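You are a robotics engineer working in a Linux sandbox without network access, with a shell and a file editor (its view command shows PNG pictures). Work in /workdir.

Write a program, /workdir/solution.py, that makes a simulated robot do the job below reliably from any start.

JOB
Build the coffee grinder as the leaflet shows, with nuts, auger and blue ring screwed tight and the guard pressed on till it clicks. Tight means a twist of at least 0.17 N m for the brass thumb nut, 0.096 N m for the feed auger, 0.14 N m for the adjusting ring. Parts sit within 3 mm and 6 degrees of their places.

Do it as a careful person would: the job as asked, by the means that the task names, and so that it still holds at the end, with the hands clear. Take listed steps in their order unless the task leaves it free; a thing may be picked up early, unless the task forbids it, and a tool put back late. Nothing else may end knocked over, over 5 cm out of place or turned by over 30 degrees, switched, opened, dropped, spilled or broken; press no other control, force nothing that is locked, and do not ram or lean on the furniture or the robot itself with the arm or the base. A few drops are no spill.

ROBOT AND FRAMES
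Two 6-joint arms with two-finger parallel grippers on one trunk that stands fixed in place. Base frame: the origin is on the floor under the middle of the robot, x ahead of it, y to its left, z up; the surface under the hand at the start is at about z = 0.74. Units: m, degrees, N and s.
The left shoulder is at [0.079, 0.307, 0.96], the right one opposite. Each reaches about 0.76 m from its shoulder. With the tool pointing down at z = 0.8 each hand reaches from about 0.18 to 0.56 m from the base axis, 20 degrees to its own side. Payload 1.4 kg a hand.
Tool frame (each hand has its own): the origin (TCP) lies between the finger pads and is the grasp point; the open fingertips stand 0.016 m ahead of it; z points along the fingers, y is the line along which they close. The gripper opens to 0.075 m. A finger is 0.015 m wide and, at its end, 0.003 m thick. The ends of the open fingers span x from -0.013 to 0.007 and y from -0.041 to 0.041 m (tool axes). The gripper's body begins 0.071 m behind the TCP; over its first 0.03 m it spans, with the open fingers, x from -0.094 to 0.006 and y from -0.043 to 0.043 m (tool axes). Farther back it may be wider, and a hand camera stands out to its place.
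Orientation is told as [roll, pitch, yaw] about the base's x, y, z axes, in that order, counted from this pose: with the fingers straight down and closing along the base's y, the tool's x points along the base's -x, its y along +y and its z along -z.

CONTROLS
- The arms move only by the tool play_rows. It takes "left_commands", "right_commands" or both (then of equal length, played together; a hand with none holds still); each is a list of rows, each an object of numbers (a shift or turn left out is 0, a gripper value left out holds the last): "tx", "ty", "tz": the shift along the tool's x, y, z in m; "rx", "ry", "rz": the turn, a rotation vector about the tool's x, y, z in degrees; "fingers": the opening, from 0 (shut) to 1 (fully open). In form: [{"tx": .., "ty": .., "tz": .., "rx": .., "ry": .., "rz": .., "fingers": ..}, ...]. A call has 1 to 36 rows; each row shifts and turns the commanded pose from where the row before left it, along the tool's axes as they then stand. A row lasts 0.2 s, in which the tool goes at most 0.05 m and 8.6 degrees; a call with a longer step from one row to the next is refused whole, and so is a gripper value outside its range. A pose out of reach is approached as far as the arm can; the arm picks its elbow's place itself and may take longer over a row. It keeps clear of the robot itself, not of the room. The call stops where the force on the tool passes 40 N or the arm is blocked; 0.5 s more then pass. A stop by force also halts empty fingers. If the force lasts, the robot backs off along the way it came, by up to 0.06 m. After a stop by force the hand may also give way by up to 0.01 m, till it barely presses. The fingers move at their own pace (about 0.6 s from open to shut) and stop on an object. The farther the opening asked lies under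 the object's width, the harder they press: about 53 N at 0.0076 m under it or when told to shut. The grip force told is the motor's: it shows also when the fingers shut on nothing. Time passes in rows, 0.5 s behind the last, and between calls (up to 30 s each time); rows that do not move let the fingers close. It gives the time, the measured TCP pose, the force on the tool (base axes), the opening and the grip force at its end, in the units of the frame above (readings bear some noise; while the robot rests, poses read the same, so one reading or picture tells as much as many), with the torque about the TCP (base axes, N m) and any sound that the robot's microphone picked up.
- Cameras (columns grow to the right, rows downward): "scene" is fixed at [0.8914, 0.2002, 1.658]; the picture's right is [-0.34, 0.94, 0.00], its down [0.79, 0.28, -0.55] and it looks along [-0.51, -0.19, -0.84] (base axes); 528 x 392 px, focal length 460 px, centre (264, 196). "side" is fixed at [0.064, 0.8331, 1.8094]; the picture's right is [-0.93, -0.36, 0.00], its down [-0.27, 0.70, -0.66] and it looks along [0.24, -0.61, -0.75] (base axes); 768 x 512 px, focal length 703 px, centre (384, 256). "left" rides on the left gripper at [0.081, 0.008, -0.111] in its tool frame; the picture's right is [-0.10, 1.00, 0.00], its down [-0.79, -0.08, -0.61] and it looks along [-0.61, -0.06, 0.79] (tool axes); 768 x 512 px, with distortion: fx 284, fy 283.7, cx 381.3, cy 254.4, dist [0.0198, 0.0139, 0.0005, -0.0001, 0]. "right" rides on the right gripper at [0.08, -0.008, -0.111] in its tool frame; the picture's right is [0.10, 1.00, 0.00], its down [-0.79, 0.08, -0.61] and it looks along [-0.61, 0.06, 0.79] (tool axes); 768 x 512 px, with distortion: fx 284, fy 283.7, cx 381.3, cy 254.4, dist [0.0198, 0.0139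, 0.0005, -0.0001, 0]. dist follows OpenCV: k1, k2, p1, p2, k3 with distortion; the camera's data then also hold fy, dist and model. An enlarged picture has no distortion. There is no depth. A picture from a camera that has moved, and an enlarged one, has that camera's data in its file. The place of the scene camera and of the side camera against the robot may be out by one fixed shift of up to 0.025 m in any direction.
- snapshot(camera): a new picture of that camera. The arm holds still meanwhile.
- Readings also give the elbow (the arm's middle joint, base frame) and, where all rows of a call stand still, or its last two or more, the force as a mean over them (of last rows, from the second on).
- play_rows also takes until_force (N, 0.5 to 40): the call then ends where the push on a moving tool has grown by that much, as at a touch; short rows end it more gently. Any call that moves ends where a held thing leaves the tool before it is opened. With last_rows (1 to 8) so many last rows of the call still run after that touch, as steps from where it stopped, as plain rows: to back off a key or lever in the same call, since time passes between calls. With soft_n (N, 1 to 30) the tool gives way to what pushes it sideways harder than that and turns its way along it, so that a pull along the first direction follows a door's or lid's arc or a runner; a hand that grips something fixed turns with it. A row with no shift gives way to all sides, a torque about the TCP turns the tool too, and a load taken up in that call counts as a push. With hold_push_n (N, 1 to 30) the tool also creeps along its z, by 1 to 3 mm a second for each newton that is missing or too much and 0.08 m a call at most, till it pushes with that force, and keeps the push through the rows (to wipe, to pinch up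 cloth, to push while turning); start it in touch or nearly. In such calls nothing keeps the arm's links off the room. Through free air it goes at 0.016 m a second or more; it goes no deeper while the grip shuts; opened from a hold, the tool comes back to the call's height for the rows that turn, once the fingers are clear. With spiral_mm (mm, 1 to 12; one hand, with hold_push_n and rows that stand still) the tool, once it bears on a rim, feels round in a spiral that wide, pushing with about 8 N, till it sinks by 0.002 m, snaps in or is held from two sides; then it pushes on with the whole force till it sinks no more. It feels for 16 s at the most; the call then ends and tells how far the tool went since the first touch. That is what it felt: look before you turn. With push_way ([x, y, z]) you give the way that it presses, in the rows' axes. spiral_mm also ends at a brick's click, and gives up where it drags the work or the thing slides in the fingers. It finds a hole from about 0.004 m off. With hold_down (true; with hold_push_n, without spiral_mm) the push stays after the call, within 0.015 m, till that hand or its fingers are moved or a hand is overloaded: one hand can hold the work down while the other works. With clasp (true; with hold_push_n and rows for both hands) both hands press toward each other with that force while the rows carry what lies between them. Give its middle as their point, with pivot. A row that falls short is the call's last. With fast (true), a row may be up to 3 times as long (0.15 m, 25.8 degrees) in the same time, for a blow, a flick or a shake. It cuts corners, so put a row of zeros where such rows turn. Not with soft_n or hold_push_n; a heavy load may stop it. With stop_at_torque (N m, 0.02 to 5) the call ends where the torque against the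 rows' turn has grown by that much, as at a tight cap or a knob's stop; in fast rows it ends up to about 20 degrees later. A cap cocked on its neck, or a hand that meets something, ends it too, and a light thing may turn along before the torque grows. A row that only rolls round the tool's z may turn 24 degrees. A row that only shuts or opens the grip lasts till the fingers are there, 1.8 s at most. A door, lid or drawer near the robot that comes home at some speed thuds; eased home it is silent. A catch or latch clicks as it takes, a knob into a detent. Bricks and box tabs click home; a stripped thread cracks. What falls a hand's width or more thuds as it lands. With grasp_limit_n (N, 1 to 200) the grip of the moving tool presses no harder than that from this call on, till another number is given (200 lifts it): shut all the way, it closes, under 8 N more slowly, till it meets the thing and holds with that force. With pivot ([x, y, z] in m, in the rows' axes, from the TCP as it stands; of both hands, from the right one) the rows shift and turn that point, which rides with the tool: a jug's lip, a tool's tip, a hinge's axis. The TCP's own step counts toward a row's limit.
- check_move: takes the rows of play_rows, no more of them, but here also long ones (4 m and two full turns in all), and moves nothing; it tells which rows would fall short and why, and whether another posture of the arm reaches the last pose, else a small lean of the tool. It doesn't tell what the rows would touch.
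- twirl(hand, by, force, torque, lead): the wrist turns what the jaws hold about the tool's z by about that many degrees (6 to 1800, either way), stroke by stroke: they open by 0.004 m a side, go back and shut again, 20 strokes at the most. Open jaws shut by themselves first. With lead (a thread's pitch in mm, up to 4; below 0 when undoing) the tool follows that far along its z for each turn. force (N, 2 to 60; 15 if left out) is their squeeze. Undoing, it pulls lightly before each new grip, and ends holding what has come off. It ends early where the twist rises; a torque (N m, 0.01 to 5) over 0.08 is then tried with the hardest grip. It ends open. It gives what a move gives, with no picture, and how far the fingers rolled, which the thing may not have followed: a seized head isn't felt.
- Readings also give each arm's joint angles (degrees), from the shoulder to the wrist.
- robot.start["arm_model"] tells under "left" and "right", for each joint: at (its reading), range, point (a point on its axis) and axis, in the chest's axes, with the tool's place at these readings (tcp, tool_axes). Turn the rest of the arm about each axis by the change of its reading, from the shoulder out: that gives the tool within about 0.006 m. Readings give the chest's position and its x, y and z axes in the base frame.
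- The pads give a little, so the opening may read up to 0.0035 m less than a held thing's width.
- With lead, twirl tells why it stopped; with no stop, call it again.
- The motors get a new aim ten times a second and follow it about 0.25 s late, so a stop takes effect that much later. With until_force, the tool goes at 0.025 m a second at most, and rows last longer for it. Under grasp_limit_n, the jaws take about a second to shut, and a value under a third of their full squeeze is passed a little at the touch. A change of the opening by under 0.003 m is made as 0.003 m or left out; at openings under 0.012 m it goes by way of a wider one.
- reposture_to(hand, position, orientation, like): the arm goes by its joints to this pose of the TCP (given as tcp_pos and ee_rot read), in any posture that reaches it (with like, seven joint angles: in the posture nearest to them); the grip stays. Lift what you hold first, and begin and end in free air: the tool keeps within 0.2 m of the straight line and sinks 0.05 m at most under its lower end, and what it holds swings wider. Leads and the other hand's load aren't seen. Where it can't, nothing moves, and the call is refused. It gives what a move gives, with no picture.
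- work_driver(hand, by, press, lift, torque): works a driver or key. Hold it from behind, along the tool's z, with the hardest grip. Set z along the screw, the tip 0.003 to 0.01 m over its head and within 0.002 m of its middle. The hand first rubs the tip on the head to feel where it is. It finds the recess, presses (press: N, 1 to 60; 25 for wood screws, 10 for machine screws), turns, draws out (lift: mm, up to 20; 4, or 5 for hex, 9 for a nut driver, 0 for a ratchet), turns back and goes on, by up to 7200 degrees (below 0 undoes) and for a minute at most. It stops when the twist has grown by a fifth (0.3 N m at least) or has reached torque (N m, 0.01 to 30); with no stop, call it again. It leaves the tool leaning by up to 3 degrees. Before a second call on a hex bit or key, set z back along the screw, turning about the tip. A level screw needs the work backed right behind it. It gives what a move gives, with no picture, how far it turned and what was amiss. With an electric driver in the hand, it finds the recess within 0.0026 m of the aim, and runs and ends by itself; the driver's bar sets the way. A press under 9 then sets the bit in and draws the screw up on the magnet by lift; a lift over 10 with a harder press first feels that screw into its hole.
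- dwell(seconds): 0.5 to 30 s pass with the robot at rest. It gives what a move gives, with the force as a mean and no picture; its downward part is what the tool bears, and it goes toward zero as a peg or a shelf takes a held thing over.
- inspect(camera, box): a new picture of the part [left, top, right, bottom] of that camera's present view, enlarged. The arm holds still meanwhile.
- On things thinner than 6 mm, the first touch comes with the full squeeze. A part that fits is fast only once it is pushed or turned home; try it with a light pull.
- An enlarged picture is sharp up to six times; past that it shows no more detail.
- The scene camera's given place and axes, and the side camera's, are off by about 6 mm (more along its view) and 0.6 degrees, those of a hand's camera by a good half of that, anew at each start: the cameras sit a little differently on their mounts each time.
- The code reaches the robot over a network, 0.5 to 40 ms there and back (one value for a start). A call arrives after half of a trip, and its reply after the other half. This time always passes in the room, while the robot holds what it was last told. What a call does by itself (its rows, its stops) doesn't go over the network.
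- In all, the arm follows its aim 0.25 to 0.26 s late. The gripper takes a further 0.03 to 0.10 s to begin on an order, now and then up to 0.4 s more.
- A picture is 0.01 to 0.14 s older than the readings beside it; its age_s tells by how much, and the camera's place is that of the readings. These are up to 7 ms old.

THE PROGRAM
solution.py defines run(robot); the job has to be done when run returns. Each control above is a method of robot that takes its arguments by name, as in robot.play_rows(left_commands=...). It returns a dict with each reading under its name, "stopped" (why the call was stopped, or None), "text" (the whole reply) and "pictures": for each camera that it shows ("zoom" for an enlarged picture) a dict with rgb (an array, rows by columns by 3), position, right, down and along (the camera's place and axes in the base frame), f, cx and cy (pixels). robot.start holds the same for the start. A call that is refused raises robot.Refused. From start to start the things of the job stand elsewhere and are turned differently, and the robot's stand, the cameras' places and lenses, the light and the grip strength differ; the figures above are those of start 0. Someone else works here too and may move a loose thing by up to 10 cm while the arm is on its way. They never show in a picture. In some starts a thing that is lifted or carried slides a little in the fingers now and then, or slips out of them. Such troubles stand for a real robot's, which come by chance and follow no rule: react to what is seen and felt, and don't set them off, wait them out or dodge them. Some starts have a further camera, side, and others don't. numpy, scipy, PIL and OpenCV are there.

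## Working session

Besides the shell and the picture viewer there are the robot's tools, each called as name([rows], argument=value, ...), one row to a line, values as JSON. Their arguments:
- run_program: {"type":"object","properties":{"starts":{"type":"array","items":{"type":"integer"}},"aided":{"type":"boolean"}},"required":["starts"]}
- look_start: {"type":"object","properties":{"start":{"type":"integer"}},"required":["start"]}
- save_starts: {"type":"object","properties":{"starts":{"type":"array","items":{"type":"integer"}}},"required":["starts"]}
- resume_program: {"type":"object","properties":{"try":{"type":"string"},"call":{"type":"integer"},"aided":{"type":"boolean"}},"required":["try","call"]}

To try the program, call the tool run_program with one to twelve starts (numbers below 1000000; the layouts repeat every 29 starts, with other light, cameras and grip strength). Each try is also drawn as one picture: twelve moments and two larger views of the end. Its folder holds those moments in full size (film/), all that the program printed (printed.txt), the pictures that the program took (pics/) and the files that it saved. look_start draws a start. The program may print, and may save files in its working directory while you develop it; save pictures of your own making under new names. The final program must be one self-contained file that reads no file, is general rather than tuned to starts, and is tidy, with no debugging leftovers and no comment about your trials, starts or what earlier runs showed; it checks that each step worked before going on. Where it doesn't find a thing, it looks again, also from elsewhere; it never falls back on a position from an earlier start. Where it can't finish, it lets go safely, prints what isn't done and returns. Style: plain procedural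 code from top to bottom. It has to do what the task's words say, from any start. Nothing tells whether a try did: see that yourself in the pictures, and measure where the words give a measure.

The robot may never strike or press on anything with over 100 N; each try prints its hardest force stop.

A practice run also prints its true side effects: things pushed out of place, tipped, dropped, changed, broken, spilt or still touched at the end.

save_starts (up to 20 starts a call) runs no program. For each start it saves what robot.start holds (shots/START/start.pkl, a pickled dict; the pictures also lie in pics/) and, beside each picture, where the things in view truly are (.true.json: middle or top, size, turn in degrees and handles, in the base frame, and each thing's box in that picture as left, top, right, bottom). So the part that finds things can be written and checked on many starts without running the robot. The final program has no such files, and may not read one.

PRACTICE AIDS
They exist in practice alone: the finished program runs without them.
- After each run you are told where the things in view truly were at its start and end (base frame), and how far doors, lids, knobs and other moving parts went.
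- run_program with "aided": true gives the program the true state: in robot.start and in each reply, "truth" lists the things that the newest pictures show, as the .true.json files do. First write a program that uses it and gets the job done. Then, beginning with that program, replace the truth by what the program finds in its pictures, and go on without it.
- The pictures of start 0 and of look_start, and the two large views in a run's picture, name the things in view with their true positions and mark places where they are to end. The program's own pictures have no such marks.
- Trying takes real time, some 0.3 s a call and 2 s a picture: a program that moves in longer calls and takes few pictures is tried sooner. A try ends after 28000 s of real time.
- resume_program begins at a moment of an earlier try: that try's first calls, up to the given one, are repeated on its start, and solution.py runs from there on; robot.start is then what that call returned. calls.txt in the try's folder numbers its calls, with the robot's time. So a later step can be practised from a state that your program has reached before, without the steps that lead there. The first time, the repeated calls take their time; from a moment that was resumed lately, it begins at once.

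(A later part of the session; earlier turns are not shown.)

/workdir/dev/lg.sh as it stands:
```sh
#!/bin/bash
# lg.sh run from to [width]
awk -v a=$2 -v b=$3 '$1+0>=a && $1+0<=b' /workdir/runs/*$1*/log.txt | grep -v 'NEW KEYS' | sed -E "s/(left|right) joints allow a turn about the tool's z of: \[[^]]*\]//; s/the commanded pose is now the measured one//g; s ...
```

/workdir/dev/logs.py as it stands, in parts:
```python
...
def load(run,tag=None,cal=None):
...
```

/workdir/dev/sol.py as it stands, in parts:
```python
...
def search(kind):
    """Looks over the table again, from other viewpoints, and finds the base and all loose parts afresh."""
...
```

```bash
cd /workdir; cat dev/rd.py dev/mv.py dev/ov.py; python3 dev/mv.py 025_start71 142 153 | cut -c1-200; python3 dev/mv.py 025_start82 486 496 | cut -c1-200; python3 - <<'E'
import pickle
s=pickle.load(open('/workdir/shots/0/start.pkl','rb'));m=s['arm_model']['left']
for k,v in m.items(): print(k,v)
E
```

```text
"""Access to a run's checkpoints and snaps with the present code."""
import sys; sys.path.insert(0,'/workdir/dev')
exec(open('/workdir/dev/sol.py').read()+open('/workdir/dev/devkit.py').read().split('RECENT=[]')[0])
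from vis0 import mosaic
import vis0
truth=lambda s: vis0.truth(s%29)
def ck(run,call): vars(job).update(vars(thaw(open(f'/workdir/runs/{run}/ck{call}.pkl','rb'))));upgrade()
def picture(run,call):
    return cv2.imread(glob.glob(f'/workdir/runs/{run}/pics/%03d_*.png'%(call+1))[0])[...,::-1].copy()
def load_snap(pattern):
    f=sorted(glob.glob('/workdir/runs/'+pattern+'*.pkl'))[0];S=thaw(open(f,'rb'));run=f.split('/')[3]
    for v,p in zip(S.views,S.png): v.rgb=cv2.imdecode(p,1);vars(v).pop('open',0)
    job.things,job.arms,job.boards,job.base=S.things,S.arms,S.boards,S.base
    return S
import pickle,sys,numpy as np
np.set_printoptions(precision=2,suppress=True,linewidth=190,formatter={'float':'{:5.2f}'.format})
M=pickle.load(open(f'/workdir/runs/{sys.argv[1]}/moves.pkl','rb'));a,b=map(int,sys.argv[2:4])
for c,n,(aim0,j0),aim,j,F,T,o,h in M:
    if a<=c<=b: print(c,n[0],'lead',np.degrees(aim-j0),'went',np.degrees(j-j0),'lag',np.degrees(aim-j),np.round(F,1))
import sys,glob,cv2,numpy as np
sys.path.insert(0,'/workdir/dev')
from vis0 import mosaic
# ov.py cols scale pattern...
F=[f for p in sys.argv[3:] for f in sorted(glob.glob('/workdir/runs/'+p))]
ims=[cv2.imread(f)[...,::-1].copy() for f in F]
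for i,f in zip(ims,F): cv2.putText(i,f.split('runs/')[1].replace('ov/',''),(5,28),0,0.9,(255,255,0),2)
mosaic(ims,int(sys.argv[1]),'v',float(sys.argv[2]))
142 r lead [ 0.07  0.01 -0.12  0.03  0.08  0.05] went [ 0.01 -0.00 -0.02  0.00  0.00  0.01] lag [ 0.06  0.02 -0.10  0.02  0.08  0.04] [ 0.70 -0.20 -1.10]
143 r lead [-0.00 -5.03 -1.83  5.96  0.06  0.00] went [-0.15 -4.19 -1.19  5.29 -0.05 -0.07] lag [ 0.15 -0.83 -0.64  0.66  0.12  0.07] [-0.20  0.70 -1.80]
144 r lead [ 0.15 -0.83 -0.64  0.66  0.12  0.07] went [ 0.06  0.02 -0.01 -0.01  0.05  0.04] lag [ 0.08 -0.86 -0.63  0.67  0.07  0.03] [-0.10 -0.30 -0.20]
145 r lead [-84.49 -32.04 -2.14 58.94 -1.08 -29.60] went [-84.01 -31.18 -2.17 58.44 -0.56 -29.10] lag [-0.48 -0.86  0.04  0.50 -0.52 -0.51] [ 2.40 -0.40  1.00]
146 l lead [81.77 20.18 11.82 -43.55 15.30 78.63] went [81.53 19.71 11.06 -42.45 14.77 78.26] lag [ 0.25  0.48  0.77 -1.10  0.53  0.36] [ 1.10 -0.90  0.80]
486 l lead [-0.04 -2.17 -4.98  5.94  0.09  0.03] went [-0.04 -1.36 -4.09  5.67 -0.00 -0.06] lag [ 0.01 -0.81 -0.89  0.28  0.09  0.10] [ 0.20  0.30 -0.50]
487 l lead [ 0.01 -0.81 -0.89  0.28  0.09  0.10] went [ 0.00  0.00  0.00  0.00  0.00  0.00] lag [ 0.01 -0.81 -0.89  0.28  0.09  0.10] [-0.40  0.50  0.10]
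488 l lead [-45.71 -48.40 78.17 -32.10 -17.47 -51.77] went [-45.93 -47.85 77.70 -31.83 -17.36 -51.97] lag [ 0.22 -0.55  0.47 -0.26 -0.11  0.20] [ 0.20  0.10 -1.00]
490 l lead [15.42 -2.11  1.97 -2.65 29.81 91.73] went [14.96 -2.13  1.73 -2.30 29.31 91.47] lag [ 0.46  0.03  0.24 -0.35  0.51  0.26] [-1.20  0.20 -0.20]
493 l lead [-6.06  6.44  3.78 -16.57 -10.01 -31.33] went [-5.89  5.88  3.41 -15.98 -9.73 -30.99] lag [-0.17  0.56  0.37 -0.59 -0.28 -0.34] [-0.40 -0.40  0.30]
at [-21.25, 6.16, 0.0, 102.42, 71.73, 90.79, -20.97]
range [[-148.0, 173.0], [-88.0, 118.0], [0.0, 0.0], [2.0, 175.0], [-88.0, 88.0], [2.0, 178.0], [-118.0, 118.0]]
point [[0.06, 0.3, -0.0409], [0.0786, 0.3072, 0.0], [0.0786, 0.3072, 0.0], [0.105, 0.3175, 0.2625], [0.3393, 0.4086, 0.2413], [0.3757, 0.4228, 0.1671], [0.3386, 0.4089, 0.132]]
axis [[0.0, 0.0, -1.0], [-0.3625, 0.932, 0.0], [0.0, 0.0, 0.0], [-0.3625, 0.932, 0.0], [-0.3625, 0.932, 0.0], [0.932, 0.3625, -0.0053], [0.01, -0.011, 0.9999]]
slides [False, False, False, False, False, False, False]
tcp [0.2933, 0.4101, 0.0015]
tool_axes [[-0.9999, -0.0049, 0.0099], [-0.0048, 0.9999, 0.011], [-0.01, 0.011, -0.9999]]
```

View /workdir/runs/025_start82/film/11_890s.png

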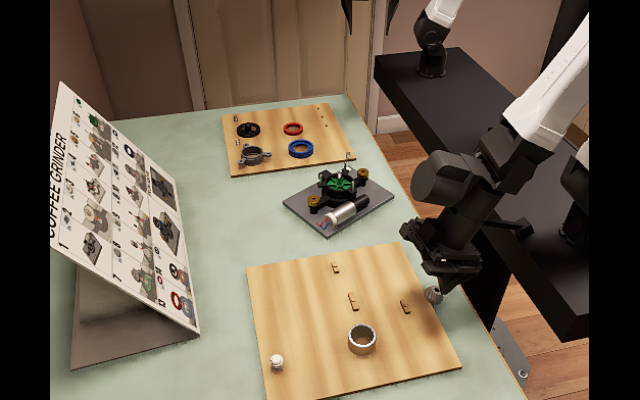

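```bash
cd /workdir; dev/lg.sh 025_start60 60 135 200 | grep -v settle; echo; dev/lg.sh 025_start60 215 424 170 | grep 'seated\|tighten\|screw\|stroke\|!!\|entered\|take' | awk '/stroke False/{n++; if(n>3) next} {print}'; dev/lg.sh 025_start60 625 641
```

```text
64 let go at z 10.2 F [0 0.2 3.5] T [ 0.04 0.02 -0.02] open 18.4 grip 16
70 study brass thumb nut 0.40 moved [ 2.2 1.5 -0.2] at [ 491.6 -122.7 751.1] tilt 49
70 take brass thumb nut r c5.2 [l-17 r-10 y59]->[l29 r0 y1] stop 0 w24 g[ 5. 0 19.] to [ 398 -221 767]
79 shut F [0.9 0.9 0.7] T [ 0.04 0.01 -0.01] open 23.6 grip 17
81 !! stopped in row 5 (right hand): the held thing left the tool; stopped in row 5 (right hand): the held thing left the tool; 
83 FAILED the right arm stopped: stopped in row 5 (right hand): the held thing left the tool; @ send<follow<travel<descend_to<set_down<stage<bring_base
85 let go at z 75.4 F [ 1. -0.3 -0.5] T [ 0.01 -0.03 0.02] open 0.0 grip 46
88 base [606.8 -2.5] goal (array([440., 4.]), np.float64(139.1))
92 study brass thumb nut 0.18 moved [ 3.8 -6.2 4.7] at [ 503.9 -134.9 760.2] tilt 90
134 SEARCH brass thumb nut grinding chamber [638 266 769] t0 r0.63; finger guard [ 584 -346 760] t0 r0.67; burr carrier [ 603 -170 758] t0 r0.59; adjusting ring [ 507 -182 756] t0 r0.66; hopper gasket
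134 FAILED the brass thumb nut isn't where it was @ bring_base
134 base [606.1 -2.8] goal (array([440., 4.]), np.float64(139.1))

230 entered True [-0.1 0.2 8.2] entry 15.3
237 seated grinding chamber h -0.0 sc 0.57 [0.44 0.42] [-0.7 -0.4 0 ] tilt 0.4 spin 0.2 | TRUE [-1. -5.] z 28-77 tilt 0 yaw 0
241 take brass thumb nut r c2.1 [l24 r0 y1]->[l24 r0 y-1] stop 0 w24 g[ 4. 0 18.] to [519 -16 789]
263 entered True [-0.3 0.4 5.4] entry 11.5
270 seated brass thumb nut h 6.0 sc 0.53 [0.56 0.58] [-0.2 -0.1 6. ] tilt 0.7 spin 0.0 | TRUE [68. 0.] z 38-53 tilt 0 yaw 96
270 screw brass thumb nut r run 95 lean 25
274 seated brass thumb nut h 5.4 sc 0.45 [0.54 0.56] [-0.1 -0.3 5.4] tilt 1.9 spin 0.0 | TRUE [68. 0.] z 38-53 tilt 0 yaw 96
277 stroke False F [-0.4 -1.9 -1.4] T [-0.05 0.05 0.04] open 22.9 grip 6 89
281 stroke False F [-3.2 -3.9 1.1] T [0.04 0 0.05] open 22.9 grip 6 90
285 stroke False F [-1.7 -2.1 1.2] T [-0.01 0 0.05] open 22.9 grip 7 90
289 !! stopped in row 3 (right hand): the torque grew by the amount asked; stopped in row 3 (right hand): the torque grew by the amount asked; 
291 stroke True F [ 0.7 0.5 -1.3] T [0 0.1 0.01] open 22.9 grip 12 5
295 seated brass thumb nut h 5.1 sc 0.43 [0.49 0.59] [0 -0.2 5.1] tilt 1.5 spin 0.0 | TRUE [68. 0.] z 37-52 tilt 0 yaw -178
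306 !! stopped in row 3 (right hand): the torque grew by the amount asked; stopped in row 3 (right hand): the torque grew by the amount asked; 
308 stroke True F [-0.4 0.5 0.3] T [ 0.02 0.03 -0.01] open 22.9 grip 7 3
312 seated brass thumb nut h 4.6 sc 0.50 [0.47 0.59] [ 0.2 -0.2 4.6] tilt 1.1 spin 0.0 | TRUE [68. 0.] z 37-52 tilt 0 yaw 5
319 seated brass thumb nut h 4.5 sc 0.45 [0.51 0.59] [ 0.2 -0.2 4.5] tilt 1.4 spin 0.0 | TRUE [68. 0.] z 36-51 tilt 0 yaw -83
333 !! stopped in row 3 (right hand): the torque grew by the amount asked; stopped in row 3 (right hand): the torque grew by the amount asked; 
335 stroke True F [ 0.5 0.5 -0.2] T [ 0.01 0.08 -0.05] open 22.9 grip 11 8
339 seated brass thumb nut h 3.6 sc 0.39 [0.5 0.56] [ 0 -0.2 3.6] tilt 1.2 spin -0.0 | TRUE [68. 0.] z 36-51 tilt 0 yaw 0
345 !! stopped in row 3 (right hand): the torque grew by the amount asked; stopped in row 3 (right hand): the torque grew by the amount asked; 
347 stroke True F [-0.2 -1. -0.2] T [ 0.05 0.06 -0.03] open 22.9 grip 12 4
351 seated brass thumb nut h 3.1 sc 0.41 [0.36 0.58] [ 0.1 -0.1 3.1] tilt 2.1 spin 0.0 | TRUE [68. 0.] z 35-50 tilt 0 yaw -87
381 tighten False steps [(np.float64(1.4), 0.05), (np.float64(1.3), 0.08), (np.float64(1.3), 0.05), (np.float64(1.4), 0.04), (np.float64(1.3), 0.04), (np.float64(0.9), 0.
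383 !! stopped in row 3 (right hand): the torque grew by the amount asked; stopped in row 3 (right hand): the torque grew by the amount asked; 
385 stroke True F [ 0.4 -0.4 -0.8] T [ 0.02 -0.13 -0.06] open 22.9 grip 8 0
389 seated brass thumb nut h 3.3 sc 0.41 [0.41 0.61] [ 0 0 3.3] tilt 1.0 spin 0.0 | TRUE [68. 0.] z 35-50 tilt 0 yaw -133
417 tighten False steps [(np.float64(0.9), 0.03), (np.float64(0.7), 0.03), (np.float64(0.6), 0.05), (np.float64(1.2), 0.06), (np.float64(1.2), 0.02), (np.float64(0.8), 0.
423 seated brass thumb nut h 2.9 sc 0.43 [0.37 0.59] [ 0.1 0 2.9] tilt 1.4 spin 0.0 | TRUE [68. 0.] z 35-50 tilt 0 yaw 98
423 FAILED the brass thumb nut doesn't screw down @ screw<fit_part
625 tighten True steps [(np.float64(0.2), -0.01), (np.float64(0.4), -0.04), (np.float64(-0.1), -0.03), (np.float64(0.8), 0.09), (np.float64(1.0), 0.14), (np.float64(1.1), 0.07), (np.float64(
629 seated brass thumb nut h -0.4 sc 0.46 [0.5 0.53] [-0.6 -0.1 -0.4] tilt 1.3 spin -0.0 | TRUE [68. 0.] z 32-47 tilt 0 yaw 70
629 CHECKPOINT brass thumb nut cpu 213
633 study brass thumb nut 0.46 moved [-2.1 -2.2 1.8] at [ 515.9 -132.7 759.8] tilt 90
633 FAILED no hand can bring the brass thumb nut to its place @ fetch<fit_part
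637 study brass thumb nut 0.46 moved [ 0.8 0.9 -0.4] at [ 516.6 -131.8 759.4] tilt 90
637 FAILED no hand can bring the brass thumb nut to its place @ fetch<fit_part
641 study brass thumb nut 0.44 moved [-0.1 -0.1 -0.4] at [ 516.5 -131.8 759.1] tilt 90
641 FAILED no hand can bring the brass thumb nut to its place @ fetch<fit_part
641 GAVE UP [3, 6]
641 cpu 222 rss 260
```

```bash
cd /workdir; cat > dev/st_screw.py <<'E'
import re,glob,sys
for f in sorted(glob.glob('/workdir/runs/%s*/log.txt'%sys.argv[1])):
    out='';on=False;row=''
    for l in open(f):
        w=l.split()
        if len(w)<4: continue
        if w[3]=='screw': on=True;out+='\n'+f.split('/')[3][-2:]+' '+w[0]+' '+' '.join(w[-6:])+': '
        elif not on: continue
        elif w[3]=='!!':
            m=re.search(r'in row (\d+).*?: the (\w+)',l);row=m and m[1]+m[2][0] or ''
            if m and m[2]!='torque': out+='<%s> '%row
        elif w[3]=='stroke': out+='.' if w[4]=='False' else 'S%s '%w[-1]
        elif w[3]=='seated':
            m=re.search(r' h (\S+)',l);t=re.search(r' z (\d+)-',l);out+='h%s%s '%(m[1],'(%s)'%t[1] if t else '')
        elif w[3]=='tighten':
            v=re.findall(r'float64\((\S+)\), (\S+)\)',l);out+='T%s[%d %s] '%(w[4][0],len(v),v[-1][1] if v else '')
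        elif w[3] in('CHECKPOINT','FAILED'): on=False;out+=w[3][0]*2
    print(out.lstrip('\n'))
E
python3 dev/st_screw.py 025
```

```text
58 200 nut l run 210 lean 0: h6.3(38) ....h3.8(36) ....h1.5(33) S-194 h1.1(33) TF[23 -0.01] ..S-14 h0.1(32) TT[10 0.36] h-0.1(32) CC
58 354 nut r run 210 lean 10: h6.6(38) ....h3.9(36) ....h2.0(33) ...<16h> FF
58 432 nut r run 210 lean 10: h0.6(32) .S10 h-0.1(32) TT[13 0.29] h0.4(32) CC
58 623 auger l run 210 lean 0: h4.5(71) ....h1.6(68) ..S-81 h0.4(67) TT[1 0.26] h0.8(67) CC
58 880 ring l run 210 lean 0: h3.7(78) ...S-7 h0.3(74) TF[28 0.01] S-46 h-0.2(74) TT[19 0.43] h-0.1(74) CC
60 270 nut r run 95 lean 25: h5.4(38) ...S5 h5.1(37) ..S3 h4.6(37) .h4.5(36) ...S8 h3.6(36) .S4 h3.1(35) TF[25 0.0] S0 h3.3(35) TF[24 -0.04] .h2.9(35) FF
60 426 nut r run 90 lean 20: h2.5(35) ....h1.4(34) ...S8 h0.9(33) TF[24 -0.03] ....h-0.7(32) S0 h-0.5(32) TF[24 0.01] S12 h-0.3(32) TF[23 -0.01] S10 h-1.4(32) TT[19 0.41] h-0.4(32) CC
61 174 nut l run 195 lean 0: h6.2(38) ....h3.8(36) .S-15 h4.0(35) ..h3.1(34) ....h0.8(32) S-144 h0.4(32) TT[24 0.34] h0.2(32) CC
61 348 nut l run 185 lean 0: h6.1(38) ....h4.0(36) ...S-17 h2.5(34) ..S-156 h1.0(33) TF[23 0.0] .h0.3(32) .S-6 h0.0(32) TT[14 0.39] h-0.2(32) CC
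61 593 auger l run 210 lean 0: h4.6(71) ....h1.5(68) ..S-36 h0.6(67) TT[1 0.34] h0.7(67) CC
64 258 nut l run 210 lean 15: h6.0(38) ....h3.5(36) ....h1.2(33) ..S-181 h-0.5(32) TT[31 0.41] h-0.1(32) CC
64 421 nut l run 210 lean 5: h5.9(38) ....h3.5(36) ....h1.2(33) ..S-146 h-0.2(32) TT[30 0.35] h-0.0(32) CC
64 667 auger l run 210 lean 5: h4.0(71) ....h0.9(68) .S-68 h-0.2(67) TT[8 0.27] h0.6(67) CC
64 1064 ring l run 210 lean 5: h4.0(78) ...S-135 h-0.2(74) TT[4 0.28] h0.2(74) CC
65 197 nut l run 210 lean 10: h6.2(38) ....h3.8(36) ....h1.7(34) ...S-87 h-0.2(32) TT[32 0.38] h0.5(32) CC
65 351 nut r run 210 lean 10: h6.8(38) ....h4.0(36) ....h2.1(33) ..S4 h0.5(32) TF[24 0.04] <19h> FF
65 456 nut r run 210 lean 10: h0.8(32) S1 h0.5(32) TT[10 0.4] h0.7(32) CC
65 619 auger l run 210 lean 0: h4.0(71) ....h1.4(68) ...S-38 h0.2(67) TT[1 0.21] h0.7(67) CC
65 1056 ring l run 210 lean 0: h3.8(78) .S-0 h3.1(77) S-91 h2.7(76) .h1.5(75) .S1 h0.1(74) TT[19 0.58] h0.1(74) CC
67 161 nut r run 45 lean 35: h6.1(38) ....h6.0(38) ....h5.5(37) ....h5.6(37) ....h4.7(36) ....h4.3(36) ....h3.7(35) ....h3.4(35) ....h3.0(35) S37 h2.9(34) ..FF
67 361 nut r run 45 lean 35: h2.2(34) ....h2.3(34) ....h1.8(33) ....h1.2(33) ....h1.1(32) ....h0.4(32) S30 h0.4(32) TT[31 0.4] h-0.6(32) CC
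67 631 nut l run 210 lean 20: h6.5(38) ....h3.8(36) ....h1.7(33) ..S-175 h-0.0(32) TF[37 -0.05] S-14 h0.2(32) TT[12 0.32] h0.1(32) CC
67 904 auger l run 160 lean 30: h4.5(71) S-19 h4.5(71) ...h2.8(69) S-10 h2.8(69) .S-20 h2.2(69) TF[35 0.0] S-22 h2.0(68) TF[34 0.01] S-12 h1.8(68) TF[32 -0.02] .FF
67 1089 auger l run 160 lean 25: h1.4(67) S-20 h1.1(67) TF[30 -0.03] S-29 h0.7(67) TT[11 0.25] h0.9(67) CC

74 204 nut l run 210 lean 0: h5.7(38) ....h3.6(36) ....h1.3(33) ...S-184 h-0.1(32) TT[34 0.39] h-0.2(32) CC
74 385 nut l run 145 lean 0: h5.5(38) ....h3.9(36) ....h2.6(35) ....h1.2(33) ...S-127 h-0.5(32) TT[12 0.35] h-0.5(32) CC
74 751 auger l run 210 lean 0: h3.9(71) ....h0.7(68) ....h-0.4(67) S-193 h-0.3(67) TT[23 0.23] h0.4(67) CC
74 1157 ring l run 210 lean 0: h4.0(78) ....h0.4(74) S-7 h0.1(74) TT[2 0.38] h0.1(74) CC
79 240 nut l run 165 lean 20: h5.3(38) ....h3.8(36) ...S-16 h2.6(35) ..S-148 h1.6(34) TF[22 -0.02] .h1.2(33) ..S-19 h-0.1(32) TF[23 -0.04] S-48 h-0.3(32) TT[10 0.41] h-0.9(32) CC
82 185 nut r run 210 lean 5: h5.0(38) ....h3.8(36) ....h1.7(33) ..S161 h0.2(32) TT[22 0.34] h0.5(32) CC
82 318 nut l run 205 lean 15: h6.1(38) ....h3.8(36) ..S-10 h2.8(35) .h2.3(34) ....h0.3(32) .S-31 h-0.0(32) TT[26 0.33] h-0.2(32) CC
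```

```bash
cd /workdir; dev/lg.sh 025_start79 172 183 | grep -v settle; dev/lg.sh 025_start79 410 427; dev/lg.sh 025_start61 680 753 | grep 'study\|take\|FAIL'; python3 dev/ov.py 2 0.5 '025_start79/ov/41[5-9]_study*.jpg' '025_start60/ov/633_study*.jpg' '025_start61/ov/687_study*.jpg' '025_start61/ov/745_study*.jpg'
```

```text
173 let go at z 29.7 F [ 3.4 -2.2 -0.9] T [ 0 0 -0.04] open 61.5 grip 28
177 seated grinding chamber h -0.0 sc 0.61 [0.48 0.54] [-0.4 0.6 0 ] tilt 0.2 spin -0.0 | TRUE [-0.8 -3.1] z 28-77 tilt 0 yaw 0
177 CHECKPOINT grinding chamber cpu 138
181 study brass thumb nut 0.42 moved [-0.9 1.3 3.4] at [ 521.8 -371. 750.5] tilt 90
181 FAILED no hand can bring the brass thumb nut to its place @ fetch<fit_part
411 tighten True steps [(np.float64(-0.9), 0.12), (np.float64(-1.0), 0.13), (np.float64(-1.4), 0.15), (np.float64(-1.5), 0.17), (np.float64(-1.5), 0.14), (np.float64(-1.8), 0.28), (np.float6
415 seated brass thumb nut h -0.9 sc 0.54 [0.6 0.61] [ 0.1 0 -0.9] tilt 0.3 spin 0.0 | TRUE [68.1 0.8] z 32-47 tilt 0 yaw -62
415 CHECKPOINT brass thumb nut cpu 184
419 study brass thumb nut 0.47 moved [ 0.2 -0.1 0.6] at [ 522. -371.2 751.1] tilt 90
419 FAILED no hand can bring the brass thumb nut to its place @ fetch<fit_part
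423 study brass thumb nut 0.44 moved [ 0.5 0.8 -1.8] at [ 522.5 -370.4 749.3] tilt 91
423 FAILED no hand can bring the brass thumb nut to its place @ fetch<fit_part
427 study brass thumb nut 0.44 moved [ 0.3 -0.6 1.3] at [ 522.8 -370.9 750.6] tilt 90
427 FAILED no hand can bring the brass thumb nut to its place @ fetch<fit_part
427 GAVE UP [3, 4]
427 cpu 188 rss 258
687 study short spring 0.41 moved [-0.8 -0.1 1.7] at [ 360 -164.9 746.9] tilt 90
687 FAILED no hand can bring the short spring to its place @ fetch<fit_part
691 study short spring 0.53 moved [-0.1 -0.1 0.1] at [ 359.9 -165. 747. ] tilt 90
691 take short spring r c15.7 [l45 r0 y-23]->[l-35 r0 y75] stop 0 w10 g[-8. 0 22.] to [ 353 -100 763]
714 study short spring 0.53 moved [0.3 2.8 0.9] at [ 355.2 -104.2 747.9] tilt 0
714 take short spring l c1.3 [l15 r0 y0]->[l14 r0 y0] stop 0 w10 g[ 3. 0 20.] to [420 51 815]
745 study short spring 0.47 moved [ 0.2 -1.1 1.8] at [ 366.1 -409.3 746.1] tilt 90
745 FAILED no hand can bring the short spring to its place @ fetch<fit_part
749 study short spring 0.51 moved [0.5 0.6 0.2] at [ 366.7 -408.7 746.4] tilt 90
749 FAILED no hand can bring the short spring to its place @ fetch<fit_part
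753 study short spring 0.46 moved [ 0.6 -0.1 -0.4] at [ 367.2 -408.8 746. ] tilt 90
753 FAILED no hand can bring the short spring to its place @ fetch<fit_part
```

View /workdir/pics/v.png

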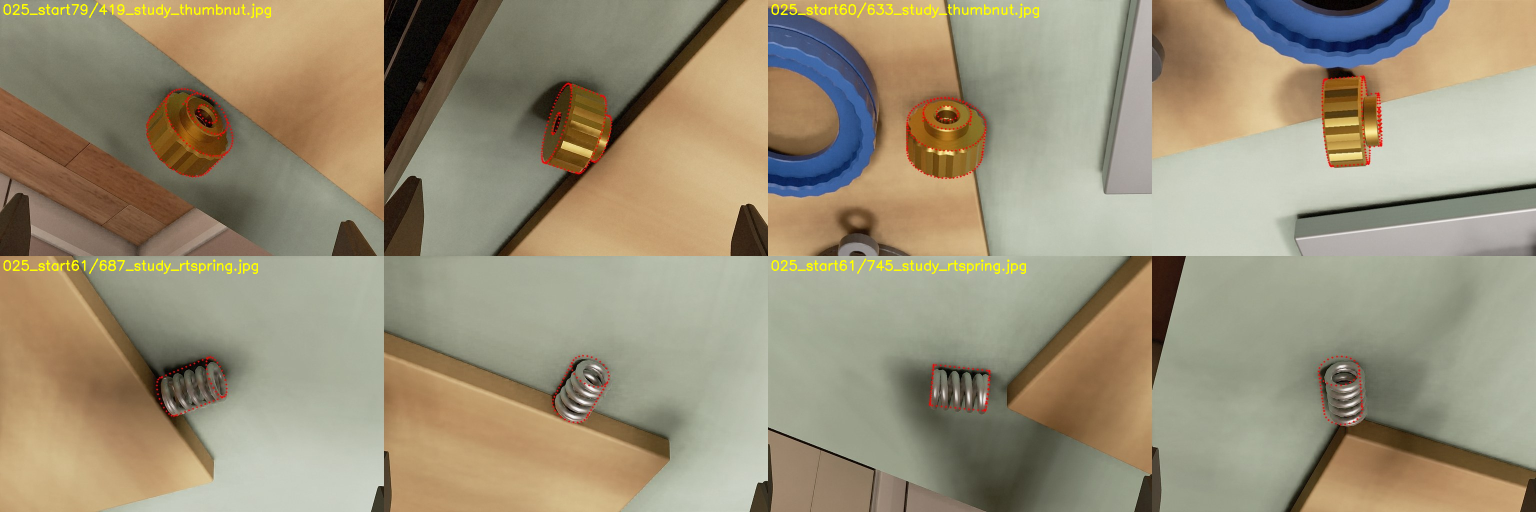

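```bash
cd /workdir; dev/lg.sh 025_start67 50 60 260 | grep base; dev/lg.sh 025_start67 505 575 200 | grep -v 'settle'; dev/lg.sh 025_start67 1160 1345 200 | grep -v 'settle'
```

```text
516 tighten True steps [(np.float64(1.2), 0.07), (np.float64(1.4), 0.09), (np.float64(1.5), 0.13), (np.float64(1.7), 0.15), (np.float64(1.6), 0.16), (np.float64(1.9), 0.14), (np.float64(1.6), 0.2), (n
520 seated brass thumb nut h -0.6 sc 0.35 [0.29 0.43] [-0.1 -0.4 -0.6] tilt 1.4 spin 0.0 | TRUE [67.7 0.6] z 32-47 tilt 0 yaw -158
520 CHECKPOINT brass thumb nut cpu 185
522 !! stopped in row 3 (right hand): the arm was blocked (hand on something outside); stops so far: 1 stopped in row 3 (right hand): the arm was blocked (hand on something outside); 
524 FAILED the right arm stopped: stopped in row 3 (right hand): the arm was blocked (hand on something outside); @ send<follow<rise<withdraw<recover
531 study brass thumb nut -0.03 moved [ 4. 5.6 -2.6] at [ 316.2 -125. 748.6] tilt 46
574 SEARCH brass thumb nut finger guard [ 524 -271 761] t0 r0.67; burr carrier [ 546 -153 759] t0 r0.57; adjusting ring [ 438 -137 755] t0 r0.73; hopper gasket [ 454 -210 751] t0 r0.69; paddle wheel [
1163 seated feed auger h 0.9 sc 0.65 [0.63 0.59] [-0.4 -0.1 0.9] tilt 0.6 spin 0.3 | TRUE [0 0.] z 67-89 tilt 0 yaw 179
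1163 CHECKPOINT feed auger cpu 306
1168 study short spring 0.45 moved [ 3.8 0.4 -1. ] at [ 628.7 -144.6 745.4] tilt 90
1168 FAILED no hand can bring the short spring to its place @ fetch<fit_part
1172 study short spring 0.52 moved [ 3.6 0.6 -1.3] at [ 511.7 -343. 754.9] tilt 0
1172 take short spring r c1.3 [l10 r0 y0]->[l10 r0 y-3] stop 0 w10 g[ 2. 0 20.] to [322 -5 760]
1180 shut F [ 1.1 -0.3 0.2] T [-0.01 0.02 0.02] open 9.0 grip 25
1187 let go at z 0.0 F [-0.4 -0.2 4.5] T [ 0 -0.02 -0.04] open 9.0 grip 24
1193 study short spring 0.45 moved [ 0.2 0 -0.9] at [323.6 -4.9 746.1] tilt 0
1193 take short spring l c1.8 [l19 r0 y1]->[l19 r0 y-1] stop 0 w10 g[ 4. 0 20.] to [498 63 813]
1201 shut F [-0.3 1.2 2. ] T [ 0.01 0.03 -0.03] open 8.6 grip 34
1207 held 0.64 views [0.58 0.65] grasp change [-3. 0.2 2.7] [ 0.09 -0.56 -0.07] base [-0.5 -1.1 0.2] tilt 0.2 spin -0.1
1217 sink 13.6 went [ -2.4 1.5 -13.5] F [-0.4 0.5 -0.4] T [0.02 0 0.02] open 8.5 grip 33
1221 on pin True [0.9, 2.2, 1.7, 0.8]
1221 entered True [-0.5 0 14.5] entry 23.1
1224 let go at z 56.3 F [ 0.9 -0.8 0.3] T [-0.02 0.05 -0.02] open 8.5 grip 33
1228 seated short spring h 0.1 sc 0.53 [0.62 0.65] [-1. -0.6 1.2] tilt 1.1 spin -0.1 | TRUE [-0.8 37.3] z 54-68 tilt 0 yaw 44
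1228 CHECKPOINT short spring cpu 315
1232 study short spring 0.38 moved [ 7.8 -1.1 -4.3] at [ 630.5 -317.4 745.6] tilt 90
1232 take short spring r c21.2 [l35 r0 y-45]->[l-55 r0 y101] stop 0 w10 g[-10 0 21.] to [450 16 813]
1239 shut F [-1.6 0.7 1.7] T [-0.01 0.01 0 ] open 0.0 grip 45
1239 FAILED the fingers missed the short spring @ take<fetch<fit_part
1247 study short spring 0.54 moved [-0.6 2.1 0.9] at [ 628.2 -142.5 746.3] tilt 0
1247 take short spring r c4.2 [l29 r0 y-1]->[l29 r0 y1] stop 0 w10 g[ 6. 0 21.] to [320 -8 761]
1254 shut F [-0.1 -0.4 0.4] T [0.02 0 0 ] open 8.8 grip 34
1261 let go at z 0.6 F [-0.1 0.8 0.9] T [ 0 0 -0.01] open 8.6 grip 33
1267 study short spring 0.49 moved [-0.5 -0.8 -1.2] at [325.1 -2. 745.8] tilt 0
1267 take short spring l c1.8 [l19 r0 y3]->[l20 r0 y1] stop 0 w10 g[ 4. 0 20.] to [457 10 813]
1276 shut F [-1. 1.1 2.5] T [ 0.02 0.02 -0.01] open 8.8 grip 25
1282 held 0.57 views [0.66 0.58] grasp change [-2.4 0 3. ] [-0.26 0.85 0.21] base [-0.3 1.4 -0.1] tilt 0.1 spin 0.3
1284 sink 13.6 went [ -2. 1.6 -12.9] F [ 0.3 0.7 -0.2] T [0.02 0.02 0.01] open 8.6 grip 24
1288 on pin True [0.4, 1.8, 1.8, 0.6]
1288 entered True [-0.8 0 16.1] entry 23.1
1291 let go at z 55.9 F [ 1.5 -0.8 1.8] T [0.02 0.01 0.01] open 8.8 grip 24
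1295 seated short spring h -0.2 sc 0.63 [0.63 0.57] [-0.9 -0.3 0.8] tilt 1.5 spin -0.1 | TRUE [-33.4 -19.5] z 54-68 tilt 0 yaw 40
1295 CHECKPOINT short spring cpu 326
1299 study short spring 0.11 moved [ 1.7 4.5 -3.3] at [ 631. -312.3 742.2] tilt 97
1342 SEARCH short spring short spring [495 212 751] t97 r0.44; finger guard [ 524 -270 760] t0 r0.65; burr carrier [ 547 -152 759] t0 r0.59; adjusting ring [ 438 -137 755] t0 r0.75; hopper gasket [ 45
```

```bash
cd /workdir; python3 dev/ov.py 2 0.5 '025_start67/ov/1168_study*.jpg' '025_start67/ov/1232_study*.jpg' '025_start67/ov/1247_study*.jpg' '025_start67/ov/531_study*.jpg' '025_start64/ov/0[5-9]?_study_cone*.jpg' '025_start60/ov/092_study*.jpg'; dev/lg.sh 025_start64 40 94 400 | grep 'study\|cone';  dev/lg.sh 025_start64 845 900 300 | grep 'study\|SEARCH';  dev/lg.sh 025_start65 755 810 300 | grep 'study\|SEARCH'; dev/lg.sh 025_start67 40 55 700 | grep 'base'
```

```text
50 study cone burr 0.17 moved [0 3.5 2.6] at [428.1 151. 756. ] tilt 0
93 SEARCH cone burr grinding chamber [639 262 771] t0 r0.59; finger guard [ 490 -346 761] t0 r0.71; burr carrier [ 616 -175 759] t0 r0.57; adjusting ring [ 527 -149 755] t0 r0.73; hopper gasket [ 597 -267 752] t0 r0.61; paddle wheel [536 288 758] t0 r0.58; drive gear [409 248 756] t0 r0.45; ring burr [544 367 758] t0 r0.42; brass thumb nut [ 461 -186 756] t2 r0.58; brass thumb nut [ 375 -252 750] 
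93 FAILED the cone burr isn't where it was @ bring_base
852 study short spring 0.06 moved [ 0.5 -1. -1.1] at [459. 327.4 752.3] tilt 90
894 SEARCH short spring short spring [ 371 -349 746] t2 r0.51; finger guard [ 490 -345 761] t0 r0.63; burr carrier [ 617 -175 759] t0 r0.61; adjusting ring [ 527 -148 755] t0 r0.74; hopper gasket [ 598 -266 752] t0 r0.71; ring burr [544 367 758] t0 r0.39;
898 study short spring 0.58 moved [ 2.1 0.4 -0.7] at [ 373.7 -349.2 745.6] tilt 1
763 study short spring 0.05 moved [-2.6 2.5 1.7] at [556.7 462.1 745.3] tilt 90
805 SEARCH short spring finger guard [ 580 -345 760] t0 r0.59; burr carrier [ 581 -193 759] t0 r0.54; adjusting ring [ 471 -190 755] t0 r0.55; hopper gasket [ 473 -285 752] t0 r0.65; ring burr [583 371 757] t0 r0.41; short spring [ 342 -194 747] t5 r0.44;
809 study short spring 0.50 moved [2. 1.7 2. ] at [ 344.2 -192.5 749.3] tilt 0
46 grinder base [495 25 778] t0 r0.00; grinding chamber [585 283 772] t0 r0.66; finger guard [ 525 -271 760] t0 r0.71; burr carrier [ 547 -153 758] t0 r0.61; adjusting ring [ 438 -137 755] t0 r0.52; hopper gasket [ 453 -211 751] t0 r0.70; paddle wheel [479 295 758] t0 r0.63; drive gear [380 172 756] t0 r0.59; ring burr [544 410 758] t0 r0.44; brass thumb nut [ 393 -341 754] t4 r0.57; brass thumb nut [ 312 -130 751] t52 r0.48; cone burr [493 166 754] t19 r0.62; felt washer [494 216 757] t0 r0.67; feed auger [356 278 760] t2 r0.53; short spring [ 624 -144 746] t0 r0.62; short spring [ 625 -316 746] t0 r0.60; short spring [ 509 -343 754] t5 r0.48;
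46 base [495.4 25.1] goal None
46 CHECKPOINT base
```

View /workdir/pics/v.png

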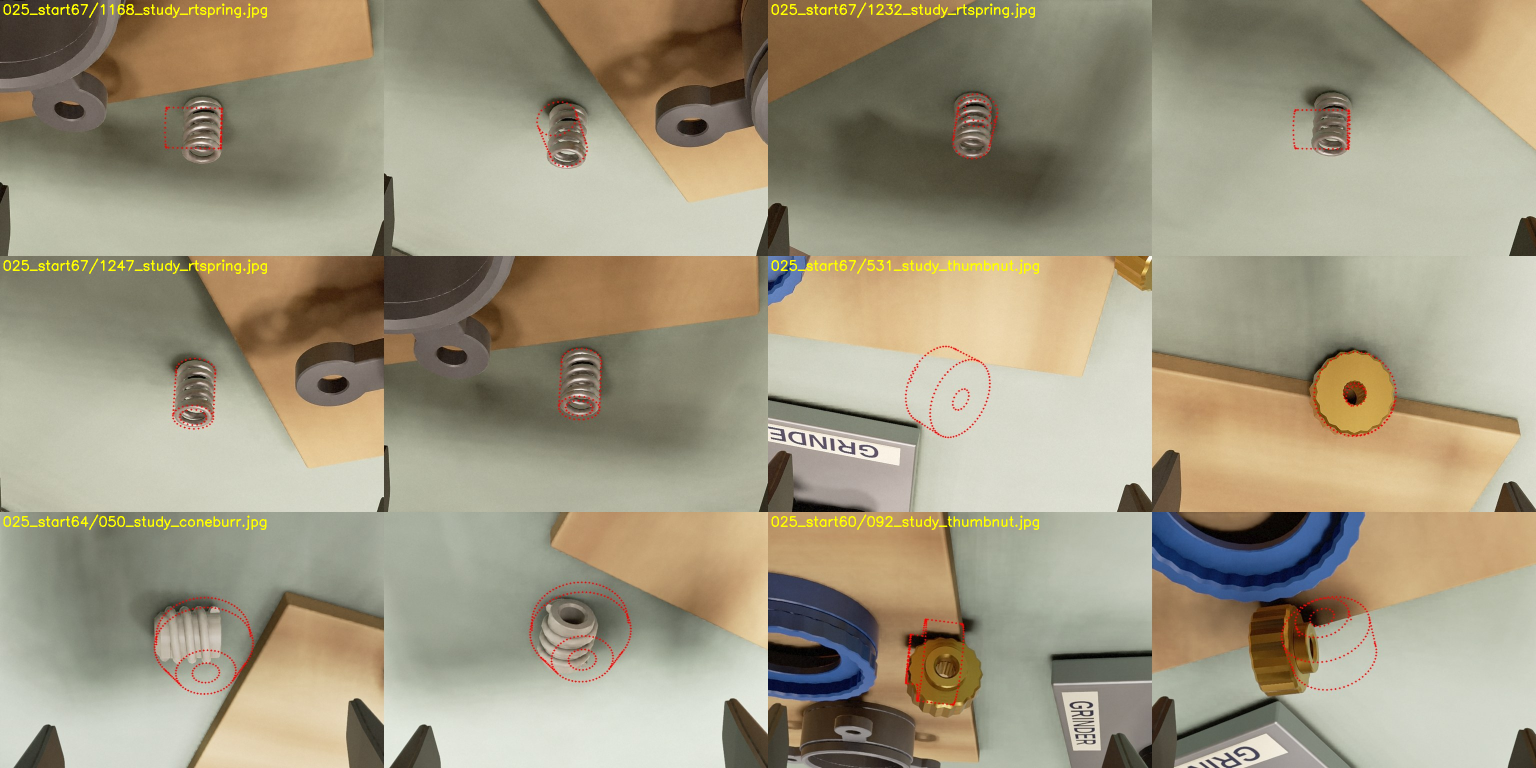

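```bash
cd /workdir; python3 dev/mv.py 025_start67 517 531 | cut -c1-200; dev/lg.sh 025_start67 521 531 300; dev/lg.sh 025_start65 890 1010 150 | grep 'take\|held\|enter\|sink\|seated\|FAIL'; dev/lg.sh 025_start74 615 752 150 | grep 'take\|held\|enter\|sink\|seated\|FAIL\|study'
```

```text
517 r lead [ 0.02 -2.10 -9.66 10.29  0.02 -0.02] went [ 0.04 -1.57 -9.89 12.01  0.04  0.00] lag [-0.02 -0.53  0.23 -1.72 -0.02 -0.02] [-7.80 -6.00 -1.60]
518 r lead [-0.02 -0.53  0.23 -1.72 -0.02 -0.02] went [-0.05  0.20  5.49  0.07  0.02 -0.04] lag [ 0.03 -0.73 -5.26 -1.79 -0.04  0.01] [-10.40 -9.30 -2.40]
521 r lead [ 0.07 -0.87 -5.29 -1.78 -0.00  0.10] went [ 0.06 -0.10  1.88  0.01  0.04  0.08] lag [ 0.01 -0.77 -7.17 -1.79 -0.04  0.02] [-16.10 -12.80 -3.10]
525 r lead [ 0.00 -1.59  1.05 -0.57  0.03  0.02] went [ 0.01  0.01 -0.15 -0.20  0.09  0.03] lag [-0.01 -1.61  1.20 -0.37 -0.06 -0.00] [ 2.90  1.50  3.60]
526 r lead [ 0.02 -4.06 -7.14  9.84  0.02 -0.02] went [ 0.07 -3.57 -3.88  8.98  0.04  0.10] lag [-0.05 -0.49 -3.26  0.86 -0.01 -0.12] [-1.50 -1.20 -1.80]
527 r lead [-0.05 -0.49 -3.26  0.86 -0.01 -0.12] went [-0.02 -0.00 -1.03 -0.02  0.00 -0.01] lag [-0.04 -0.49 -2.23  0.88 -0.02 -0.11] [-1.60 -0.60 -0.30]
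528 r lead [-9.36 -61.18 106.13 -42.45 -41.87 -96.76] went [-9.30 -60.86 105.33 -41.47 -41.67 -96.48] lag [-0.06 -0.32  0.80 -0.99 -0.20 -0.29] [-0.10  0.50  0.10]
530 r lead [11.10 -2.54  3.81 -6.07 28.51 87.85] went [10.78 -2.00  3.23 -5.38 27.90 87.33] lag [ 0.33 -0.55  0.58 -0.69  0.61  0.52] [ 0.80  0.10 -0.20]
522 !! stopped in row 3 (right hand): the arm was blocked (hand on something outside); stops so far: 1 stopped in row 3 (right hand): the arm was blocked (hand on something outside); 
524 FAILED the right arm stopped: stopped in row 3 (right hand): the arm was blocked (hand on something outside); @ send<follow<rise<withdraw<recover
531 study brass thumb nut -0.03 moved [ 4. 5.6 -2.6] at [ 316.2 -125. 748.6] tilt 46
890 sink 10.2 went [-2. 1.6 -4.3] F [-1.1 0.4 4.4] T [0.08 0.03 0.01] open 42.6 grip 18
893 held 0.54 views [0.61 0.56] grasp change [-0.4 -0.1 0 ] [ 0.25 -0.44 -0.16] base [-0.2 -0.7 -0.3] tilt 0.2 spin -0.2
893 entered False [-0.3 0.7 19.3] entry 19.6
896 held 0.59 views [0.53 0.56] grasp change [-0.2 -0.1 0.8] [ 0.05 0.44 -0.02] base [ 1.2 0.9 -0.1] tilt 0.2 spin 0.0
903 sink 10.9 went [-2.3 1.9 -5.2] F [-1.5 1.1 4.2] T [-0.07 0.08 -0.01] open 42.6 grip 17
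906 held 0.53 views [0.64 0.58] grasp change [ 0.2 0.2 -0.8] [-0.07 -0.38 0.06] base [-0.9 -0.5 0.2] tilt 0.1 spin -0.0
906 entered False [-0.5 0.4 19.3] entry 19.6
909 held 0.61 views [0.6 0.53] grasp change [0.2 0.1 0.1] [-0.19 0.32 0.15] base [ 0.3 0 0.3] tilt 0.1 spin -0.0
921 sink 12.2 went [-2.2 1.8 -6.7] F [-1.8 1.5 3.6] T [0.03 0.03 0.02] open 42.6 grip 17
924 held 0.58 views [0.61 0.57] grasp change [-0.1 -0.2 -0.1] [ 0.19 -0.28 -0.09] base [-0.4 0 -0.6] tilt 0.0 spin 0.1
924 entered False [ 0.4 0.4 19.2] entry 19.6
927 held 0.62 views [0.6 0.56] grasp change [0.2 0.1 0 ] [-0.13 0.28 0.1 ] base [0.3 0.2 0.9] tilt 0.1 spin 0.0
938 sink 10.5 went [-0.9 0.6 -5.1] F [-1.6 1.9 3.8] T [0.04 0.02 0.04] open 42.6 grip 17
941 held 0.57 views [0.6 0.57] grasp change [-0.2 -0.1 0.1] [ 0.13 -0.26 -0.04] base [ 0.1 0 -0.6] tilt 0.0 spin -0.1
941 entered False [0 1.1 19.1] entry 19.6
944 held 0.56 views [0.51 0.55] grasp change [-0.4 0.2 0.7] [-0.24 0.15 0.21] base [ 0.4 0.2 -0.2] tilt 0.2 spin 0.1
955 sink 13.4 went [-1.7 1.7 -7.9] F [-0.7 1.1 3.6] T [0.03 0 0.01] open 42.6 grip 16
958 held 0.56 views [0.61 0.57] grasp change [ 0.4 -0.1 -0.7] [ 0.12 -0.25 -0.08] base [-0.5 -0.4 0 ] tilt 0.2 spin -0.1
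958 entered False [-1.5 0.1 19.2] entry 19.6
961 held 0.56 views [0.55 0.55] grasp change [-0.3 0.2 0.5] [-0.16 0.21 0.13] base [0.6 0.4 0.3] tilt 0.1 spin 0.2
967 sink 12.3 went [-1.4 1.4 -6.9] F [-1.7 0.9 3.2] T [ 0.07 -0.05 0.01] open 42.6 grip 17
970 held 0.52 views [0.58 0.57] grasp change [ 0.5 -0.2 -0.7] [ 0.36 0.06 -0.29] base [-0.9 -0.6 0 ] tilt 0.3 spin -0.1
970 entered False [ 0.3 -1.5 19. ] entry 19.6
971 FAILED the ring burr doesn't go onto its place @ enter<put_on<fit_part
986 take ring burr l c2.6 [l20 r0 y20]->[l19 r0 y2] stop 11 w43 g[ 6. 0 25.] to [407 15 823]
1001 held 0.63 views [0.57 0.56] grasp change [-1.2 -0.1 -1.5] [ 0.05 0.17 -0.15] base [ 0.3 0.3 -0.3] tilt 0.6 spin -0.1
1009 sink 11.0 went [-1.9 1.4 -7.4] F [-0.1 1.2 1.8] T [-0.03 0.04 -0.03] open 42.6 grip 16
615 sink 14.0 went [ -4.2 0.9 -14.1] F [-2.2 1.2 0 ] T [-0.05 -0.08 -0.02] open 18.0 grip 19
618 held 0.41 views [0.64 0.64] grasp change [ 1.2 -0.2 0 ] [ 0.56 2.49 -0.09] base [ 0.4 -0.9 -0.2] tilt 0.1 spin -0.1
618 entered False [-2.2 0 4.3] entry 11.3
621 held 0.53 views [0.64 0.65] grasp change [-1.3 0 0.1] [ 0.34 -2.97 0.61] base [0.2 0.1 0 ] tilt 0.1 spin -0.0
632 sink 13.9 went [-2.4 1.3 -7.3] F [-3.1 0.7 4.9] T [-0.01 -0.03 0.01] open 18.0 grip 18
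635 held 0.48 views [0.64 0.65] grasp change [-0.6 0.1 -0.2] [ 0.07 -2.14 0.72] base [ 0.1 -0.2 -0.1] tilt 0.0 spin 0.2
635 entered False [ 2.4 -1.1 12.5] entry 11.3
638 held 0.53 views [0.63 0.64] grasp change [-0.2 0 -0.1] [ 0.02 -0.58 0.5 ] base [0.1 0 0.4] tilt 0.0 spin -0.1
649 sink 12.6 went [ -4.4 0.3 -12.7] F [-0.4 -0.7 2.3] T [ 0.03 -0.03 -0.03] open 18.0 grip 19
652 held 0.42 views [0.63 0.64] grasp change [ 1.5 0 0.7] [-0.51 1.85 0.04] base [-0.2 -0.2 -0.6] tilt 0.1 spin 0.0
652 entered False [-2.7 0.1 4.1] entry 11.3
655 held 0.48 views [0.64 0.66] grasp change [0.6 0.1 0.2] [-0.28 1.78 -0.27] base [0.3 0.4 0.4] tilt 0.2 spin -0.0
666 sink 12.9 went [-1.5 1.5 -6.8] F [-0.9 0.1 3.8] T [-0.03 0.01 -0.01] open 18.0 grip 18
669 held 0.47 views [0.65 0.64] grasp change [-0.3 0.3 0 ] [-0.53 -0.95 0.02] base [-0.3 -0.3 -0.3] tilt 0.1 spin 0.0
669 entered False [ 1.8 1.5 11.3] entry 11.3
672 held 0.45 views [0.62 0.65] grasp change [0.5 0.1 0.1] [-0.3 1.26 -0.24] base [ 0.1 -0.2 0 ] tilt 0.0 spin -0.0
683 sink 15.0 went [-2.3 1.2 -8.6] F [-0.2 0.2 3.6] T [ 0.01 0 -0.03] open 18.0 grip 19
686 held 0.41 views [0.64 0.64] grasp change [-0.3 0.1 0.3] [-0.18 0.12 -0.14] base [0 0 0.1] tilt 0.1 spin 0.0
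686 entered False [ 1.7 0 10.7] entry 11.3
689 held 0.46 views [0.63 0.66] grasp change [0.1 0.1 0.1] [-0.21 0.26 -0.3 ] base [ 0 -0.1 -0.2] tilt 0.0 spin -0.0
700 sink 14.4 went [-1.7 1. -8.7] F [ 0.2 -0.2 4.8] T [0.05 0.02 0.03] open 18.0 grip 19
703 held 0.44 views [0.66 0.64] grasp change [-0.3 0.1 0.2] [-0.08 -0.44 -0.24] base [-0.3 0.1 0 ] tilt 0.0 spin -0.0
703 entered False [ 0.9 -1.9 10.6] entry 11.3
704 FAILED the feed auger doesn't go onto its place @ enter<put_on<fit_part
717 study feed auger 0.56 moved [-0.2 0.7 1.6] at [344.1 476.3 752.7] tilt 0
717 take feed auger l c1.0 [l4 r0 y21]->[l4 r0 y0] stop 0 w18 g[ 1. 0 21.] to [414 111 827]
732 held 0.63 views [0.65 0.65] grasp change [-1. 0.2 1.2] [-0.8 -0.05 -0.06] base [0.5 0.2 0 ] tilt 0.1 spin -0.0
741 sink 11.4 went [ -1.7 1. -11.4] F [ 0.2 -0.4 0.9] T [-0.11 0.01 0.01] open 17.0 grip 18
744 held 0.60 views [0.65 0.66] grasp change [-0.1 -0.1 -0.2] [ 0.33 -0.61 -0.49] base [-0.2 0.5 0 ] tilt 0.1 spin 0.2
744 entered True [-0.7 -0.3 4.7] entry 11.3
751 seated feed auger h 4.6 sc 0.55 [0.61 0.64] [ 0 -0.4 4.6] tilt 1.2 spin -0.1 | TRUE [0 0.] z 71-93 tilt 0 yaw 151
```

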